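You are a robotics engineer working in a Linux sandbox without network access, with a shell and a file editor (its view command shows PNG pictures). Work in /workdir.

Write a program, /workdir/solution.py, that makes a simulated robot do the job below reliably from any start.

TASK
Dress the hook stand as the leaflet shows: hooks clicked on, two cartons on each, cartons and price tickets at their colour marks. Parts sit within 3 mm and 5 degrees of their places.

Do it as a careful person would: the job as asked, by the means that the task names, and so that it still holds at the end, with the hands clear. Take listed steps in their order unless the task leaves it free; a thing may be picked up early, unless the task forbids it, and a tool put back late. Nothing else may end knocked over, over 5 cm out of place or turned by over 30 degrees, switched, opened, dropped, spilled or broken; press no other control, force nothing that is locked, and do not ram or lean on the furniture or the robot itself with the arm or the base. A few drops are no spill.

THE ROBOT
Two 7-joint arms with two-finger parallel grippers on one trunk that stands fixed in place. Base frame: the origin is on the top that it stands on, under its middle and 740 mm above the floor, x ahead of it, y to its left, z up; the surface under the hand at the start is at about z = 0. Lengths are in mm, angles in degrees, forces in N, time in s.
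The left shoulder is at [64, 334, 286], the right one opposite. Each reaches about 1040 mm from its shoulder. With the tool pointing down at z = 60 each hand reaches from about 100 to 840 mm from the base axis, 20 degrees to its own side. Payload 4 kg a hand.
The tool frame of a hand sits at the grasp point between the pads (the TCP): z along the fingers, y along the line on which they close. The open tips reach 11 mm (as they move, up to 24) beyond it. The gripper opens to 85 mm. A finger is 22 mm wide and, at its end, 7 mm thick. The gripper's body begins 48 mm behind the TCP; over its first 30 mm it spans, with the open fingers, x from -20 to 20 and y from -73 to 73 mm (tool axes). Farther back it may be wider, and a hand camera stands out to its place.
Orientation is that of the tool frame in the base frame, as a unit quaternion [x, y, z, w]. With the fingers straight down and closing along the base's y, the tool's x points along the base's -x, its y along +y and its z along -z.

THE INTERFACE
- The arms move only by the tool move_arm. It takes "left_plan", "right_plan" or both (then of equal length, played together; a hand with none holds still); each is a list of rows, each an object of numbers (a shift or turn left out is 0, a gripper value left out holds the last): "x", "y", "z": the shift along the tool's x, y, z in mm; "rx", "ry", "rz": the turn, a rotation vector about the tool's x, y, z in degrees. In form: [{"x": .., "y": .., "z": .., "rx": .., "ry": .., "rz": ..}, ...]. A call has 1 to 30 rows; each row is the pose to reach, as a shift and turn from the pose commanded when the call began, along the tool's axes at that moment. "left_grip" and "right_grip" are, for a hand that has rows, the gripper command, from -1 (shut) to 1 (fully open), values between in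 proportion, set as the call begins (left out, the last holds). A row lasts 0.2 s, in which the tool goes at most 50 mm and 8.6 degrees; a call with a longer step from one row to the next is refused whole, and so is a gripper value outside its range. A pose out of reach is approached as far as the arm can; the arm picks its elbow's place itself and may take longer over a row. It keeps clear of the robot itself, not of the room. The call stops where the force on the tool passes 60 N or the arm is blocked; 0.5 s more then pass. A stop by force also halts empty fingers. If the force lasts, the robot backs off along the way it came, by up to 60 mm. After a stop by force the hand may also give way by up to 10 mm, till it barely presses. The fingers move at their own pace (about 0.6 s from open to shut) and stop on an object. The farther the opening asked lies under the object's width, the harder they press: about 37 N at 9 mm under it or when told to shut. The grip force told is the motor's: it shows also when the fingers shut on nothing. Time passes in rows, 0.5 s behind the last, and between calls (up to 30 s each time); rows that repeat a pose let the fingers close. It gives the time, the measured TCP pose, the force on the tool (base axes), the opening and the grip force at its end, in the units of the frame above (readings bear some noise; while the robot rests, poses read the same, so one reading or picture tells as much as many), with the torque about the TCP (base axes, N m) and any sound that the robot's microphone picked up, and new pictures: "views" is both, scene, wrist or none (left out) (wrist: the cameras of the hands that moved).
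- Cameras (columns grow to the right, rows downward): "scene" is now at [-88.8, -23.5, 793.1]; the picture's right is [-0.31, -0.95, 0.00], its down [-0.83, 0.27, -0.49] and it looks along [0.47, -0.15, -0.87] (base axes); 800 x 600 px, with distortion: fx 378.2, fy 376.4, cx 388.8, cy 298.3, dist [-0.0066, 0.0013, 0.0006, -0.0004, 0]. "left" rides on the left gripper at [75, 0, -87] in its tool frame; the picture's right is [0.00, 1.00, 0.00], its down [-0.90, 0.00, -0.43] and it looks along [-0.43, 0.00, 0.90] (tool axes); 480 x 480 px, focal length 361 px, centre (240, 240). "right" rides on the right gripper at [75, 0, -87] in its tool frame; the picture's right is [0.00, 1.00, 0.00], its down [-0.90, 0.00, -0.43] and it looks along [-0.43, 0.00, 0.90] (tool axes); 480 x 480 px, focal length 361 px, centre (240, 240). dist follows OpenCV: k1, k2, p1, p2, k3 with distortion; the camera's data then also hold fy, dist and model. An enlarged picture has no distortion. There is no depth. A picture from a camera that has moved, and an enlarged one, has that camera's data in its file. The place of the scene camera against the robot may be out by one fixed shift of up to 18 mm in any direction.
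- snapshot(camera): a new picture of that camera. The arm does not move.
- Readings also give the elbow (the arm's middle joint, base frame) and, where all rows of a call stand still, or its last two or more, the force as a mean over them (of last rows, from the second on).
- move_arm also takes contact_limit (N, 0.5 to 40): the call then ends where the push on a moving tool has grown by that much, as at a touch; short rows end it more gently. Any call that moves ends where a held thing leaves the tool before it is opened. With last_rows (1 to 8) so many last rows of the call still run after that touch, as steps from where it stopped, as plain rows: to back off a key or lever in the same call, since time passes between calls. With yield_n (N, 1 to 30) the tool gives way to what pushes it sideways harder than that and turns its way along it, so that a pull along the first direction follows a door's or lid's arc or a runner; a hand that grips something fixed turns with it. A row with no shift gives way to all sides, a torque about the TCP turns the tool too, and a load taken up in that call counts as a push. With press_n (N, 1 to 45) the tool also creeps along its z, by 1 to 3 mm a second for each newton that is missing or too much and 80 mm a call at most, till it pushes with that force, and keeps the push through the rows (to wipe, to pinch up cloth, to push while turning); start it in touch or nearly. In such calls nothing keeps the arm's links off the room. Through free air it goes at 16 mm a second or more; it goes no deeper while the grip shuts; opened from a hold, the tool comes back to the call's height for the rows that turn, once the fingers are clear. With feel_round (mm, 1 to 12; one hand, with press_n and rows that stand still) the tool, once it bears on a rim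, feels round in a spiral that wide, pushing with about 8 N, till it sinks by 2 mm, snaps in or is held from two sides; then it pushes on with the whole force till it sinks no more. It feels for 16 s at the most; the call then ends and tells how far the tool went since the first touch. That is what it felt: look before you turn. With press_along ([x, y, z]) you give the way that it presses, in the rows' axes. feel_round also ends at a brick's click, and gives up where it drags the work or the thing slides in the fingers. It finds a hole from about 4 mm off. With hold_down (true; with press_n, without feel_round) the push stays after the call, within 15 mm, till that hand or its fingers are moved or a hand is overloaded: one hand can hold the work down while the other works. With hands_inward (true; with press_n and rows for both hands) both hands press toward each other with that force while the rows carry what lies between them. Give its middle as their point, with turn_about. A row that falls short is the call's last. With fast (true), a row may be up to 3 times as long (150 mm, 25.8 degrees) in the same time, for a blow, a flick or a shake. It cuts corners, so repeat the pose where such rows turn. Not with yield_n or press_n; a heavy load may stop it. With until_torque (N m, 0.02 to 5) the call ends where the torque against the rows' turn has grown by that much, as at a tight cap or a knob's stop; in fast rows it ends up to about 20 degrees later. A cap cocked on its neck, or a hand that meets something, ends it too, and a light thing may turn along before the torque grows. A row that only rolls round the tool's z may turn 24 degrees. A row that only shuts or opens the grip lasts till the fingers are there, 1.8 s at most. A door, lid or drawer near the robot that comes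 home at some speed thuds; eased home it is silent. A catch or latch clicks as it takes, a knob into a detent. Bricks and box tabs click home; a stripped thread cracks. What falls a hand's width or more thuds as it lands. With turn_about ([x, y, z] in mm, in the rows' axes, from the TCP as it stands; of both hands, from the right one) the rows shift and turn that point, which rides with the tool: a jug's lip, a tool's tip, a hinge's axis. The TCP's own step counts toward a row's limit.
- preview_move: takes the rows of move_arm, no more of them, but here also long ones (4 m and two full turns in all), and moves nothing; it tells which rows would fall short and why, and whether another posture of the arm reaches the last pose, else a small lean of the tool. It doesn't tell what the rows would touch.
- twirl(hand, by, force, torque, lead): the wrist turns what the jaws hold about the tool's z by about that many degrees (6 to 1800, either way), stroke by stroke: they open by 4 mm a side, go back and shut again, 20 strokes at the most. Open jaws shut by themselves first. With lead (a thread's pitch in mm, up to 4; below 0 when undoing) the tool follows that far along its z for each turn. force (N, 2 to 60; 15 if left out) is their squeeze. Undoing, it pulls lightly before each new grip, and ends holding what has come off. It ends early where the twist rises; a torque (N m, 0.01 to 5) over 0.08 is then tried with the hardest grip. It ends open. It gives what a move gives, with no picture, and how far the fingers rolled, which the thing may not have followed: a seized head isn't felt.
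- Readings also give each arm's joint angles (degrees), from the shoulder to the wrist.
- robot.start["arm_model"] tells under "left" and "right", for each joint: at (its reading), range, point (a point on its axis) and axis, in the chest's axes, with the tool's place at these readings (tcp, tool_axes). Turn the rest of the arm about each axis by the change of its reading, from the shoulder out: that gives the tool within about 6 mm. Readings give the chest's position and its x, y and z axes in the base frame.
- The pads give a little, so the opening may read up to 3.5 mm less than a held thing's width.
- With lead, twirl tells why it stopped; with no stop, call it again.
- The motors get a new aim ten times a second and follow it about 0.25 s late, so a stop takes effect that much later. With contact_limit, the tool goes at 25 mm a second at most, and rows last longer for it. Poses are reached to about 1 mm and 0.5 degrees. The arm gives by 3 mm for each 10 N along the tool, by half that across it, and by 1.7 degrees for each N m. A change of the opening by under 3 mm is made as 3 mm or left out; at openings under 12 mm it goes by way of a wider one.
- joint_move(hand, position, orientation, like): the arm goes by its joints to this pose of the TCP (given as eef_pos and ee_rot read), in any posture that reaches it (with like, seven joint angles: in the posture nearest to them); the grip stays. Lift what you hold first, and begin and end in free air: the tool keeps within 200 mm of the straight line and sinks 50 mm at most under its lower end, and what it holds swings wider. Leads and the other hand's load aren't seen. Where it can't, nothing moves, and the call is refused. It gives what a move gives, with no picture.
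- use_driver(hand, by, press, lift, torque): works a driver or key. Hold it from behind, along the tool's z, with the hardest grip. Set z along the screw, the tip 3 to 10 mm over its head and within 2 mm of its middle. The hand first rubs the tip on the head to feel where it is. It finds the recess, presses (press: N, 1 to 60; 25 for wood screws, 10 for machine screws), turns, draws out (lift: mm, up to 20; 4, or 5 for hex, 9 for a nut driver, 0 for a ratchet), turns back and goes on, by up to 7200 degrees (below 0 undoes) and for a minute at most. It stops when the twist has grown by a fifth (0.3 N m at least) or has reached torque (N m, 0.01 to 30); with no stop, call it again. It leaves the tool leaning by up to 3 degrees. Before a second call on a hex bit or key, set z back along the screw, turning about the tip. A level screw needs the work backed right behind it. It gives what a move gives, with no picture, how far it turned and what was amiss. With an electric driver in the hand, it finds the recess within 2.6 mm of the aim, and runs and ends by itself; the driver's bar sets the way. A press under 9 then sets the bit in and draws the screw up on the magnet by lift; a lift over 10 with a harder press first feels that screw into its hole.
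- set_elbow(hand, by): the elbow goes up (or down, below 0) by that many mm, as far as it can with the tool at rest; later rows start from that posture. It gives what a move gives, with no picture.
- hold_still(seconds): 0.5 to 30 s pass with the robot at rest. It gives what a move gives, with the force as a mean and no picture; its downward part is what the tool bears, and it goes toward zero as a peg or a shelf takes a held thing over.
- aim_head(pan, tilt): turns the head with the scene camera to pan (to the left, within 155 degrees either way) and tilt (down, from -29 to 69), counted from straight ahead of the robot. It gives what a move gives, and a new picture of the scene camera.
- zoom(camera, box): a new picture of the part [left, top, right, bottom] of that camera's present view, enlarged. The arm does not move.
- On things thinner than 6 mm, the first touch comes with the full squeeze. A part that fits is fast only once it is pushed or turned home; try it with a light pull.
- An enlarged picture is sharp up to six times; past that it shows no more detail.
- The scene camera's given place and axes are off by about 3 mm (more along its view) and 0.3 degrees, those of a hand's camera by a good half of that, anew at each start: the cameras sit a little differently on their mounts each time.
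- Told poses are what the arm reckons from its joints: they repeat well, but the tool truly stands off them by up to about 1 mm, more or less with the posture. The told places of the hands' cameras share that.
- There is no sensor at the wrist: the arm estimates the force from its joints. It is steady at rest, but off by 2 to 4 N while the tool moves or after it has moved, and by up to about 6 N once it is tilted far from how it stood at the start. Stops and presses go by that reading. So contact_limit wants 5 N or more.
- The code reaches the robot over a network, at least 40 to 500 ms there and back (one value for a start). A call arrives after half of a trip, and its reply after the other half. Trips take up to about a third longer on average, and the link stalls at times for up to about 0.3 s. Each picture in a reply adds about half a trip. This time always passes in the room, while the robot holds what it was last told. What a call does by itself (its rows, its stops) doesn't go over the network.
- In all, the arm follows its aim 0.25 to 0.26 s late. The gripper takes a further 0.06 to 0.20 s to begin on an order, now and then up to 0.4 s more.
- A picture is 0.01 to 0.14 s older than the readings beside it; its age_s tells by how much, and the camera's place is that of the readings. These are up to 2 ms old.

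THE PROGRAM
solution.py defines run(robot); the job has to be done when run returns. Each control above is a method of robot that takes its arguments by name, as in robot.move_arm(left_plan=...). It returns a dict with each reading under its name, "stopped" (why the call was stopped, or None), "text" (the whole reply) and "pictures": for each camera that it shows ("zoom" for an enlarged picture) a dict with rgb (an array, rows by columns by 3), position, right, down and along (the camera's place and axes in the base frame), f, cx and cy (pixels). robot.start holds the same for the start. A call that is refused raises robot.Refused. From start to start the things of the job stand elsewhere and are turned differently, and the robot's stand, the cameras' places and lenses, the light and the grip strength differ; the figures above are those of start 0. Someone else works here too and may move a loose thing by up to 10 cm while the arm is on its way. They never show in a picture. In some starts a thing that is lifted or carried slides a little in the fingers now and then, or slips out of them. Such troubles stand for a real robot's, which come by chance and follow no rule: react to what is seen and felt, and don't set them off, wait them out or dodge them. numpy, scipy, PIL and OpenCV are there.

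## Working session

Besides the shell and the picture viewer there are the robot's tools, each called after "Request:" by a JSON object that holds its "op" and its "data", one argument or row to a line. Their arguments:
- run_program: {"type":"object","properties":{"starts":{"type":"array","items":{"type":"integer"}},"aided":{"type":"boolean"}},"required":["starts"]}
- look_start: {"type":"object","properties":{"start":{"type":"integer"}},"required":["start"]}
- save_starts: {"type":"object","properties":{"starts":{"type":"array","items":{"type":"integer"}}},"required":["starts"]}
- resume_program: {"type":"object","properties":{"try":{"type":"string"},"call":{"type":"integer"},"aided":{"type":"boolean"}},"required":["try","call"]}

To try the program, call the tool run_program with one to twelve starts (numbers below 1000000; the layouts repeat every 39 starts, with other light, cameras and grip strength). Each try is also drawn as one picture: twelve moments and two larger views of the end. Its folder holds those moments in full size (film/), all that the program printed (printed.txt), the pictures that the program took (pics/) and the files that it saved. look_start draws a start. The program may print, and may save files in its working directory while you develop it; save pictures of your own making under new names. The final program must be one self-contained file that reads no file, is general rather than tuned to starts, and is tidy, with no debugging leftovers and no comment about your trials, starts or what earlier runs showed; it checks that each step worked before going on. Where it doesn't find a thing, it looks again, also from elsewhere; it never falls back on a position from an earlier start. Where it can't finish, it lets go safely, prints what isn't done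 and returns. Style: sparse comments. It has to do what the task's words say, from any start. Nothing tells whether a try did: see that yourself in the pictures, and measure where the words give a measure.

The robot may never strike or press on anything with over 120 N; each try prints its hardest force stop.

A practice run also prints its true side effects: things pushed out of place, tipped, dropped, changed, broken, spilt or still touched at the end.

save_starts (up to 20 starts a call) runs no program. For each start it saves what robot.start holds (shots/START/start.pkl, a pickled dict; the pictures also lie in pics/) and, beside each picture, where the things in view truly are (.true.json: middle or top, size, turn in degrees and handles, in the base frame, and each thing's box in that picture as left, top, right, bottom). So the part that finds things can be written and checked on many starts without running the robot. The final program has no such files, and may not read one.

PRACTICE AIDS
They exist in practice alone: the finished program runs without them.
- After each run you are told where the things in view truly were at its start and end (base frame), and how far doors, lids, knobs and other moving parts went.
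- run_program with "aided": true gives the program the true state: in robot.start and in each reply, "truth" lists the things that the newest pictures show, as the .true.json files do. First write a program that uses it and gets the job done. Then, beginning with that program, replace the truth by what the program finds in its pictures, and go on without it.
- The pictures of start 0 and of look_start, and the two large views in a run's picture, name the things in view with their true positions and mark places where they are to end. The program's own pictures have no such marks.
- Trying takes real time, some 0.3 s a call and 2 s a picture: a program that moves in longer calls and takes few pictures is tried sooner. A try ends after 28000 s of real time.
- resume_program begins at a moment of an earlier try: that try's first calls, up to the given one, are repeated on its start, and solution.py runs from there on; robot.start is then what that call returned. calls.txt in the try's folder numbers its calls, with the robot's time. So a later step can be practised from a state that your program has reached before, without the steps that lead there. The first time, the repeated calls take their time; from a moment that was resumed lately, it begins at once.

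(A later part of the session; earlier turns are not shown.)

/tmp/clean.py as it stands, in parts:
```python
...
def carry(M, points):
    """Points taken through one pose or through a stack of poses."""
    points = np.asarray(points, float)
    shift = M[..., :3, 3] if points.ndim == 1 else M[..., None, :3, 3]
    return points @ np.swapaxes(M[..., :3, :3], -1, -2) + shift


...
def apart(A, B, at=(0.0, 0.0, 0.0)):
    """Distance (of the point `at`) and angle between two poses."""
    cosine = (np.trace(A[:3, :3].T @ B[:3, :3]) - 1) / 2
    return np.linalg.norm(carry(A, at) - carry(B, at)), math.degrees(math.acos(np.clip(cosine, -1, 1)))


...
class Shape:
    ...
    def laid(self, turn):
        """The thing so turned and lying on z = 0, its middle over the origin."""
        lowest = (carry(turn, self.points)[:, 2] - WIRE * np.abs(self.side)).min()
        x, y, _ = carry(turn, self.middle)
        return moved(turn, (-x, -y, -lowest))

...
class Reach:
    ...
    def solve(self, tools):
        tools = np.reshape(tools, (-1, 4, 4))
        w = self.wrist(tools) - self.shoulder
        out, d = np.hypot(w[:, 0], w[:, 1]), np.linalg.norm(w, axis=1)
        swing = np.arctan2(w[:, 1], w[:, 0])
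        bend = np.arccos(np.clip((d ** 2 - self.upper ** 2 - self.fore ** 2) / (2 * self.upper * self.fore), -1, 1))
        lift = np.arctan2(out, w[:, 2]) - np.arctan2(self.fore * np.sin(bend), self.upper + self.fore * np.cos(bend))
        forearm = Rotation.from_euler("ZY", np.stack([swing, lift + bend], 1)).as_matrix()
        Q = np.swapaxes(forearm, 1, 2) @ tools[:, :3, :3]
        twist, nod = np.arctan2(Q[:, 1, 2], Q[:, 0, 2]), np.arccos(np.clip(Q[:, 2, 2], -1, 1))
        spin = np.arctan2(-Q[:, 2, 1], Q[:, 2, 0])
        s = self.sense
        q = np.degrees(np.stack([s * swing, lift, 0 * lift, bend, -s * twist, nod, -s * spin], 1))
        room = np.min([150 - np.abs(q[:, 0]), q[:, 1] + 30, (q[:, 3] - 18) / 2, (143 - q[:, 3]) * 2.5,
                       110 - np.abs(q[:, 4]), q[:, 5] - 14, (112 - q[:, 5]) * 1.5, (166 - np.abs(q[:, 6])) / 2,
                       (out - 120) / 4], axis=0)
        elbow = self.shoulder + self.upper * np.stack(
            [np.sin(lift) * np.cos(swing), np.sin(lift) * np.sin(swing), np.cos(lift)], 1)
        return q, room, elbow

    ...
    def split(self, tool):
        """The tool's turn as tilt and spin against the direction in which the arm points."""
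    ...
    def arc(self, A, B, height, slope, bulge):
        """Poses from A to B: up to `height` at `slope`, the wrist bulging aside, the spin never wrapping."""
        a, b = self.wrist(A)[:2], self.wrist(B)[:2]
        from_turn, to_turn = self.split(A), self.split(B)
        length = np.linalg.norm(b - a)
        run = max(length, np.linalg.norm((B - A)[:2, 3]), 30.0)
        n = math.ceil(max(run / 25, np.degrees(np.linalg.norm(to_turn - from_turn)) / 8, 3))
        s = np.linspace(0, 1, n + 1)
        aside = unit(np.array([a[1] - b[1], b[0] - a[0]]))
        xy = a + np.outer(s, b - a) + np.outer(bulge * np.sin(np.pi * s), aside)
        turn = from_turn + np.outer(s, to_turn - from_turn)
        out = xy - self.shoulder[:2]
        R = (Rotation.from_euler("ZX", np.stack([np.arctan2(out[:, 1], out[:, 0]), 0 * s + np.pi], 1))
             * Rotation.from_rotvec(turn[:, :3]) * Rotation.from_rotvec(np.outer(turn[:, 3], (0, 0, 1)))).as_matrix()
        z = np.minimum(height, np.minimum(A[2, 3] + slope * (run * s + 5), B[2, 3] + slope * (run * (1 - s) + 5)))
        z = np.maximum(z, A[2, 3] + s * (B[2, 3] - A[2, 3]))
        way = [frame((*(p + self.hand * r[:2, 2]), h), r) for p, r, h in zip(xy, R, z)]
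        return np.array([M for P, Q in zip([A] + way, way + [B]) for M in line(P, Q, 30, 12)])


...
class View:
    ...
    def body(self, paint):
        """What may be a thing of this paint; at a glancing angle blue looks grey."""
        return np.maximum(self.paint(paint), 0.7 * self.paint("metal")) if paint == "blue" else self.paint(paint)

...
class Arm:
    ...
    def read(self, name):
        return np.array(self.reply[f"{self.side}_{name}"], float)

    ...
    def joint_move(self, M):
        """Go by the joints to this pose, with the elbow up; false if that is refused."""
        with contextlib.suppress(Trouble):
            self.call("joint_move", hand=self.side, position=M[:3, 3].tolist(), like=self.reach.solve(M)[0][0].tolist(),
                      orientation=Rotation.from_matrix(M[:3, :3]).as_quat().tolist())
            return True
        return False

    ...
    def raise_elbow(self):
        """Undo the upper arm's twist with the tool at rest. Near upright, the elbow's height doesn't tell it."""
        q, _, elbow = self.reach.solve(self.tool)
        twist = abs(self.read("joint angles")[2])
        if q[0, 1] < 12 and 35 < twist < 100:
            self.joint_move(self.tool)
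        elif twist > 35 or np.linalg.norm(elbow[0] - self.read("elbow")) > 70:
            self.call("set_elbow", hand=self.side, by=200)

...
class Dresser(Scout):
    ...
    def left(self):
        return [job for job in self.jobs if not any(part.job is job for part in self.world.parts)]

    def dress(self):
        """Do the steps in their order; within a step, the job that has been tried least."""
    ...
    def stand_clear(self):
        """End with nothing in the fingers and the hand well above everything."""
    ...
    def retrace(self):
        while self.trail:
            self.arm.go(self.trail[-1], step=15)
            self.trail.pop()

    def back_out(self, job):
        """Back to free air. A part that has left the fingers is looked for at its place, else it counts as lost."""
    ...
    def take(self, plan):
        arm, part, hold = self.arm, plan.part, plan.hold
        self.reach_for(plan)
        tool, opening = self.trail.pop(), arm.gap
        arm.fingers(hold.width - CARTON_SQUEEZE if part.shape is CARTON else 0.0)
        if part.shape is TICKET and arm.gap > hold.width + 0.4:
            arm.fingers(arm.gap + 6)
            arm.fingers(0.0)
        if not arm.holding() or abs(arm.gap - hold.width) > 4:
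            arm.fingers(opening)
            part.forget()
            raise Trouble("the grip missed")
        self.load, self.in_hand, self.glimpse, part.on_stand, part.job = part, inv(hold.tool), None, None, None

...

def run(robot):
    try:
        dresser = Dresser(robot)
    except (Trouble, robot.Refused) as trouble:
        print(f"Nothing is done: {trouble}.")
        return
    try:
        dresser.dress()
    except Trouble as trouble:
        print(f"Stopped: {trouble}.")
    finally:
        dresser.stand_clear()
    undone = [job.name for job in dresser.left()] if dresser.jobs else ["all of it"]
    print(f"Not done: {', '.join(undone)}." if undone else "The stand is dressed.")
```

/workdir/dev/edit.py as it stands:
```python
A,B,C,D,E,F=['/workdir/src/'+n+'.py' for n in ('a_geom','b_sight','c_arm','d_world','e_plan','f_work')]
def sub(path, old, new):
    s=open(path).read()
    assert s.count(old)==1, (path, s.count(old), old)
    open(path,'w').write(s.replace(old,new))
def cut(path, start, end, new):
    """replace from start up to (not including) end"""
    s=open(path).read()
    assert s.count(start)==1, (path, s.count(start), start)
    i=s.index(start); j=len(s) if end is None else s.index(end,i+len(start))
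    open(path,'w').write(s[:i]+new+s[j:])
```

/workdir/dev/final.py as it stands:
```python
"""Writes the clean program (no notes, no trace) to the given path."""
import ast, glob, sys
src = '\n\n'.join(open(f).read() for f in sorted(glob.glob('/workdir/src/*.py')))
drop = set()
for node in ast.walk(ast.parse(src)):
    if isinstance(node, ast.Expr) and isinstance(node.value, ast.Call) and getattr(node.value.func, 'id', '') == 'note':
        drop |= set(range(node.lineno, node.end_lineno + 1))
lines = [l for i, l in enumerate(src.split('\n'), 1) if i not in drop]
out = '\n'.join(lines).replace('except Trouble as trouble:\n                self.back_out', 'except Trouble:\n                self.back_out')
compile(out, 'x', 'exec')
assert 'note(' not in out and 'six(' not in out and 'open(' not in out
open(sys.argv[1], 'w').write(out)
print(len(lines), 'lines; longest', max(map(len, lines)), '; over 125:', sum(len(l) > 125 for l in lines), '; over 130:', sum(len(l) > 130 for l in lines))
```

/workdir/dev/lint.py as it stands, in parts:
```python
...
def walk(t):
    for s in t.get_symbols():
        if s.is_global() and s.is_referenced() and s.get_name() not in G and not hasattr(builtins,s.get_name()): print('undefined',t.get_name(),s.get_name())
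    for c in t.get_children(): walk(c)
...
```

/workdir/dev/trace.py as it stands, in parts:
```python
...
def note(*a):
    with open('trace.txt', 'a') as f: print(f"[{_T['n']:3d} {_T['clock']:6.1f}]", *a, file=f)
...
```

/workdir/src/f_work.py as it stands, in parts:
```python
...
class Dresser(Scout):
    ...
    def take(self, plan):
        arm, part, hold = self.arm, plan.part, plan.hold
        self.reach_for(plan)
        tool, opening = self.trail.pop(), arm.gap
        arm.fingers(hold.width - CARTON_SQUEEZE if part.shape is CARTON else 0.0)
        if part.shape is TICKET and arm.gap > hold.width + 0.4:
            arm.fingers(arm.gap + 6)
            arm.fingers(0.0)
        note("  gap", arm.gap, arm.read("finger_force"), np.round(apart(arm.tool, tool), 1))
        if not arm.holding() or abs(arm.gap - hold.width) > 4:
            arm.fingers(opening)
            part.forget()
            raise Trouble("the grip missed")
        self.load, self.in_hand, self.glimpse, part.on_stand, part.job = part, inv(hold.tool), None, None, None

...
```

```bash
cd /workdir && python3 - <<'EOF'
import ast
t=ast.parse(open('/tmp/clean.py').read())
for n in ast.walk(t):
    if isinstance(n,(ast.FunctionDef,ast.ClassDef)) and ast.get_docstring(n): print(n.name,'|',' '.join(ast.get_docstring(n).split())[:110])
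EOF
```

```text
Trouble | A step did not work out; the caller looks again and plans anew.
OutOfReach | The arm would not get along these rows, and hasn't begun them.
carry | Points taken through one pose or through a stack of poses.
apart | Distance (of the point `at`) and angle between two poses.
line | Poses from A (left out) to B.
Shape | Boxes that bound a thing, and points along the edges by which a camera knows it.
tip_reach | How far the finger tips stand beyond the TCP at this opening.
hand_balls | Balls (x, y, z, radius in the tool frame) that fill the gripper, its camera and the wrist.
looking | Tool pose whose camera sees the target from the heading `side`, `slant` away from straight above.
Reach | The arm with its elbow up: joint angles, room to the joint limits and where the links lie.
doubled | Directions with their angles doubled, so that their sense doesn't count.
View | A picture with its camera's pose, the paints in it and the hand that hides part of it.
levers | How far the points go along their ways for each mm and degree of a twist in the frame F.
fit | The pose near X (within `spread`, as a twist in the frame `about`) that lays the shape's edges on those in the
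paint_stencil | The silhouette and, counting against, a ring round it; with the place of its corner in the picture.
match | Slide each pose's stencil over the picture, up to `radius` mm each way; the best poses first.
same_print | Whether the print on this box lies on the same pixels in both views.
right_way_up | A ticket's pose, turned so that the blank strip, or else the hidden one, is at its foot.
nestle | The poses, in any turn, in which the shape takes up most of a cloud of cubes round its centre.
paced | The way cut into equal rows, its first pose left out.
Arm | Sends one arm its rows, keeps track of its tool and of where it was at each sound, and takes its pictures.
cells_from | How far each cell of the table lies from under this spot.
Part | X is its pose if known; `on_stand` the same against the stand that bears it; `job` is set once it sits right.
pocket | The rack's pocket, none or one, in which a part stands.
askew | How freely an upright part may have moved; a racked ticket can tip in its pocket.
find_stand | The stand, in any turn, with its middle near one of these spots.
arm_boxes | From the two shoulders: the working arm's base, and the rest of the robot.
shows_face | A ticket can't be measured edge on.
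share_round | The share of a paint on these rings round a spot.
is_sound | Whether a fit is good enough to tell a new find.
is_likely | Whether a fit is good enough to confirm a part where it is expected.
holds | Tool poses in a part's frame with the tips `depth` beyond the centre and the camera on either side.
flat_holds | For a ticket that lies on its face: the fingers' lower corners reach down to what it lies on.
loop_holds | For a hook with no room round its clip: by the loop, as it lies on the table, faces up or stands on edge.
clip_holds | Across each of the clip's three widths, from all round; and by its corners, to turn it over.
presses | Holds in which the finger tips merely bear on top of a part, at its middle or toward its near edge.
hanging | A carton that hangs by its eye this far out on a seated hook.
jobs_for | The leaflet's steps: each part's goal on the stand, and the pose from which it is fitted.
sets_down | Whether a part so held can be set down on this side.
awkward | How poor a hold is for taking a part from X and setting it down on that side.
hover | The tool straight above this pose, clear of the parts on the table.
Planner | Finds poses and ways that keep the arm, the hand and its load clear of everything known. What this arm sets do
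head_search | The head's view and the stand in it; the head turns if the stand isn't in sight.
Scout | Takes one arm about the table, with the other folded out of its way, and keeps the world up to date with what 
clearance | Smallest gap between any of these balls and any box.
entry | Where each sight line, counted from 0 at the eye to 1 at its point, first meets a box.
heights | How high the boxes stand over these spots.
laid | The thing so turned and lying on z = 0, its middle over the origin.
differs | How far the thing's edges move from one pose to the other.
lean | The upper arm's least angle from upright. Far below zero, the arm tends to wind up as it swings.
split | The tool's turn as tilt and spin against the direction in which the arm points.
arc | Poses from A to B: up to `height` at `slope`, the wrist bulging aside, the spin never wrapping.
packed | A way to get this view back that takes little memory.
table_tone | The commonest tone on the top round the robot.
body | What may be a thing of this paint; at a glancing angle blue looks grey.
grain | Which way the picture's edges run. Bright metal takes on any colour, so it is known by this.
fine | Fine structure, such as wire; a plain edge between two faces doesn't count.
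scale | Pixels per mm on the table in the middle of the picture.
shows | Which points lie in the picture with neither the hand nor a block before them.
outline | Polygons in the picture that together cover these boxes.
depths | For each pixel, the least depth at which a block stands in or next to it.
contour | Points on the shape's edges that face the camera (with `blocks`: and aren't hidden), the way across each edge,
edges | For each visible point on the shape's edges, the picture's edges within `reach` mm across it. Outer edges are 
fill | Own paint less bare table over the shape's visible faces; for metal, how well the edges run along its own.
develop | The camera's place is told more finely than the tool's, so the tool is taken from it.
foresee | The geometry of the view that the camera would have there.
go | Go along the legs, each a pose or a way. Tells whether a touch of `touch` N ended the move.
fly | Go along arcs through free air and take a picture. Each stage turns the tool by less than half a turn, and lim
joint_move | Go by the joints to this pose, with the elbow up; false if that is refused.
fold | Go by the joints to this pose; where that is refused, set out from elsewhere.
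raise_elbow | Undo the upper arm's twist with the tool at rest. Near upright, the elbow's height doesn't tell it.
straighten | Back to the posture for which moves are planned.
odds | How likely the part is at each cell, before any search.
is_fresh | A hold that has twice led nowhere isn't tried again.
swapped | The same world with the other arm at work.
screens | What may stand between a camera and a part.
alike | What else has this part's paint.
marks | For each mark, how much of each colour it shows, summed over its points in view; and their number.
depth_on_top | How far inside the top's outline the points lie.
chart | Note where this view shows bare table; from that, the top's outline and what else stands on it.
in_sight | The spots at which this view would show a part well.
likely | How much each cell is worth searching for these parts.
lead | The likeliest patch that may be one of these parts, if it is worth more than a search.
note_pockets | The rack's pockets are kept in mind when their tickets have gone, for as long as the rack is there.
check | Measure anew the loose parts in this view, and forget those that have gone.
search | Look in the last view for the parts whose places aren't known. One that hasn't been seen before stands upright
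explained | The pixels where known things, or things too bulky for a part, may show this paint.
shown | The pixels that show this paint with nothing known to account for it.
blobs | Patches that could be a part of this paint: their middles and sizes (up to 1), the plainest first.
can_be | No part is sunk into the table or the plate.
identify | Upright poses in which the part may be the patch at this spot of the last view.
carve | A cloud of cubes round a spot, each with the views' votes for and against this paint; its corner, and the midd
lying | For each side that the part can lie on, its likeliest pose on the table or the plate near this spot.
make_out | Enter the missing part that this lump is, however it lies.
arc | The lowest arc from A to B that is clear, also where the hand cuts its corners. Arcs close round the shoulder,
route | One arc from A to B, or else several, by way of poses that are likely to be free.
feel_out | Grow plain arcs from both ends toward poses picked at random, until they meet.
descent | How easily (up to 8; impossible below 1) the hand gets to this pose and takes the load away; with the opening,
taking | A carton that hangs leaves along its hook, so only the empty hand needs a way to it.
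gate | The tool above the job's place, with the part clear of the whole stand.
fitting | How easily the hand brings a part to its place and lets go.
direct | The best hold by which a part that lies at X goes straight to its place.
free_spots | Bare places, well apart and with room round them, the handiest first.
goes_on | Whether a part that lies at X is easily taken to its place, or else turned toward upright.
parking | Where the part, so held, can be set down on this side; with a job, so that it goes on from there.
shifting | A hold by which the part can be set down elsewhere, upright if that can be, and so be taken anew.
slides | Ways over what the part lies on that end with more room for the hand, the best first, each with its gain.
dragging | A plan to draw a part that can't be gripped away under the finger tips.
balls | The hand as it is and as it is about to open or shut, with its load.
travel | Go to B by a clear way and take a picture there; if the arm can't follow that way, by another.
view_of | A picture from the first of these viewpoints that the hand gets to.
calibrate | Three views of the stand give its place, the camera's seat on the hand and the order of the colours.
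sight_stand | Measure the stand in the newest picture; false if it isn't where it was.
stand_has_moved | Whether the newest picture, taken for something else, plainly shows the stand out of its place.
hunt | While `wanted()` lists parts, study what may be one of them, or else look over the likeliest places.
study | Look at a patch closely and aslant from several sides, until it is made out or proves to be nothing.
survey | Find the hooks, the cartons and the rack of tickets.
dress | Do the steps in their order; within a step, the job that has been tried least.
doubt_hook | The hook nearest to this spot has come unclicked.
stand_clear | End with nothing in the fingers and the hand well above everything.
do | Shift, drag or clear the way until the part can be fitted, and fit it.
place | Fit the part in the hand; when that goes wrong and it is still held, draw back and try again.
best_way | The best plan for one of these parts: straight to its place; else to shift it, if need be with the other arm; 
hung | The cartons that hang about this place along the rail, the foremost first.
unhanging | A plan to take off the first of these cartons that has none before it and that the hand gets at.
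work | Move among things; the way is kept, to back out by it.
back_out | Back to free air. A part that has left the fingers is looked for at its place, else it counts as lost.
confirm | Measure a part from the pose `top` above its hold or, if it isn't seen well from there, from elsewhere.
reach_for | Look at the part once more and go down to its hold; tells its pose.
lies_as_before | Whether the print on the part in the hand is where the camera saw it last.
sight_load | Measure how the part lies in the fingers.
approach | Bring the part before its place, and line it up by the camera.
line_up | Close to the stand: see that the part hasn't slid, and correct its pose.
press_home | Push the clip down with shut fingers until it clicks.
threaded | Let go, a carton swings forward a little, as it bears on the sloping wire.
slot_in | Lower the ticket; where it meets the slot's rim, try a little farther back and forward.
put_aside | Set the held part down on a free place: properly if it can be made out, else by touch.
lay_down | Lower the part until it touches, at this place or else where the hand is.
examine | Measure a part at or near its place on the stand; if it isn't there, it counts as lost.
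accept | Count the job as done if the part sits right (a ticket can't sit too low). A measure from one picture, or of a
look_over | Three views of the stand from the front, aimed at these places along it.
inspect | Measure the cartons and tickets; those that don't sit right, also at a closer look, are to be done again.
```

```bash
cd /workdir && python3 - <<'EOF'
import ast,sys
sys.path.insert(0,'dev')
from edit import *
drop=set('''carry apart line tip_reach View paced cells_from find_stand arm_boxes share_round clip_holds hanging sets_down hover head_search
clearance heights laid table_tone scale shows outline foresee joint_move fold straighten odds swapped screens alike depth_on_top in_sight likely can_be
lying gate fitting direct free_spots balls view_of survey stand_clear hung sight_load look_over lay_down route stand_has_moved awkward
loop_holds shown check approach'''.split())
for f in (A,B,C,D,E,F):
    src=open(f).read(); out=set()
    for n in ast.walk(ast.parse(src)):
        if isinstance(n,(ast.FunctionDef,ast.ClassDef)) and ast.get_docstring(n) and n.name in drop:
            d=n.body[0]; out|=set(range(d.lineno,d.end_lineno+1))
            if isinstance(n,ast.ClassDef): out.add(d.end_lineno+1)
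    open(f,'w').write('\n'.join(l for i,l in enumerate(src.split('\n'),1) if i not in out))
sub(A,'''        lowest = (carry(turn''','''        bottom = (carry(turn''')
sub(A,'(-x, -y, -lowest)','(-x, -y, -bottom)')
sub(A,'twist, nod = np.arctan2(Q','wring, nod = np.arctan2(Q')
sub(A,'-s * twist, nod','-s * wring, nod')
sub(A,'run = max(length,','span = max(length,')
sub(A,'max(run / 25,','max(span / 25,')
sub(A,'slope * (run * s + 5), B[2, 3] + slope * (run * (1 - s) + 5)))','slope * (span * s + 5), B[2, 3] + slope * (span * (1 - s) + 5)))')
sub(C,'''        twist = abs(self.read("joint angles")[2])
        if q[0, 1] < 12 and 35 < twist < 100:
            self.joint_move(self.tool)
        elif twist > 35 or''','''        wound = abs(self.read("joint angles")[2])
        if q[0, 1] < 12 and 35 < wound < 100:
            self.joint_move(self.tool)
        elif wound > 35 or''')
sub(F,'''        tool, opening = self.trail.pop(), arm.gap
''','''        self.trail.pop()
        opening = arm.gap
''')
sub(F,'note("  gap", arm.gap, arm.read("finger_force"), np.round(apart(arm.tool, tool), 1))','note("  gap", arm.gap, arm.read("finger_force"))')
cut(F,'def run(robot):',None,'''def run(robot):
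    dresser = None
    try:
        dresser = Dresser(robot)
        dresser.dress()
    except Exception as trouble:
        note("STOPPED", __import__("traceback").format_exc())
        print(f"Stopped: {trouble}.")
    if dresser:
        dresser.stand_clear()
    undone = [job.name for job in dresser.left()] if dresser and dresser.jobs else ["all of it"]
    print(f"Not done: {', '.join(undone)}." if undone else "The stand is dressed.")
''')
EOF
cat dev/trace.py; dev/build.sh; python3 dev/final.py /tmp/clean.py; python3 dev/lint.py /tmp/clean.py | grep -v "{'y'}\|{'p'}"; awk 'length>120{print FNR":"$0}' /tmp/clean.py; cat dev/tr.sh
```

```text
# ---- development only: record and trace
import pickle as _pickle, time as _time, traceback as _tb
_run = run
class _Tap:
    def __init__(s, robot):
        s.r, s.Refused, s.start, s.log, s.n = robot, robot.Refused, robot.start, [], 0
        s.keep('start', {}, robot.start)
    def keep(s, name, args, reply):
        r = dict(reply)
        if r.get('pictures'):
            r['pictures'] = {k: dict(p, rgb=cv2.imencode('.png', np.ascontiguousarray(p['rgb']))[1]) for k, p in r['pictures'].items()}
        with open('replies.pkl', 'ab') as f: _pickle.dump((name, args, r), f)
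    def __getattr__(s, name):
        def call(**args):
            if s.n > 1200 or _time.process_time() > 1000: raise RuntimeError('dev cap')
            try:
                reply = getattr(s.r, name)(**args)
            except s.Refused as e:
                s.keep(name, args, {'refused': str(e)}); note('REFUSED', name, str(e)[:200]); raise
            s.n += 1; _T['n'] = s.n; _T['clock'] = reply.get('clock', _T['clock'])
            s.keep(name, args, reply)
            h = [l for l in reply.get('text', '').split('\n') if l.startswith('heard')]
            if reply.get('stopped') or h: note('  !', (reply.get('stopped') or '')[:150], h)
            return reply
        return call
_T = dict(n=0, clock=0)
def note(*a):
    with open('trace.txt', 'a') as f: print(f"[{_T['n']:3d} {_T['clock']:6.1f}]", *a, file=f)
import warnings as _w; _w.simplefilter('ignore'); np.set_printoptions(suppress=True, linewidth=200)
def six(X):
    return np.round([*X[:3, 3], *Rotation.from_matrix(X[:3, :3]).as_euler('ZYX', degrees=True)], 1).tolist()
def run(robot):
    t = _time.process_time()
    try:
        _run(_Tap(robot))
    except Exception:
        note(_tb.format_exc()); print(_tb.format_exc()[-200:])
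    print('calls', _T['n'], 'clock', _T['clock'], 'cpu', round(_time.process_time() - t))
2505 lines; longest 120 ; over 125: 0 ; over 130: 0
unused globals ['run']
shadows in choose {'y', 'p'}
unused attrs set()
88 docstrings of 267
#!/bin/bash
# tr.sh RUN [from] [to]: the main lines of a trace
awk -F'[][ ]+' -v a=${2:-0} -v b=${3:-99999} '$2>=a && $2<=b' /workdir/runs/$1/trace.txt | grep -E "=====|dropped|made out|TROUBLE|trouble|aside|plan |lost|bear|HARNESS|left the tool|$4xxxx" | grep -v "trouble harness" | sed -E 's/; the commanded.*one//; s/stopped in row [0-9]+ \([a-z]+ hand\): //' | cut -c1-175
```

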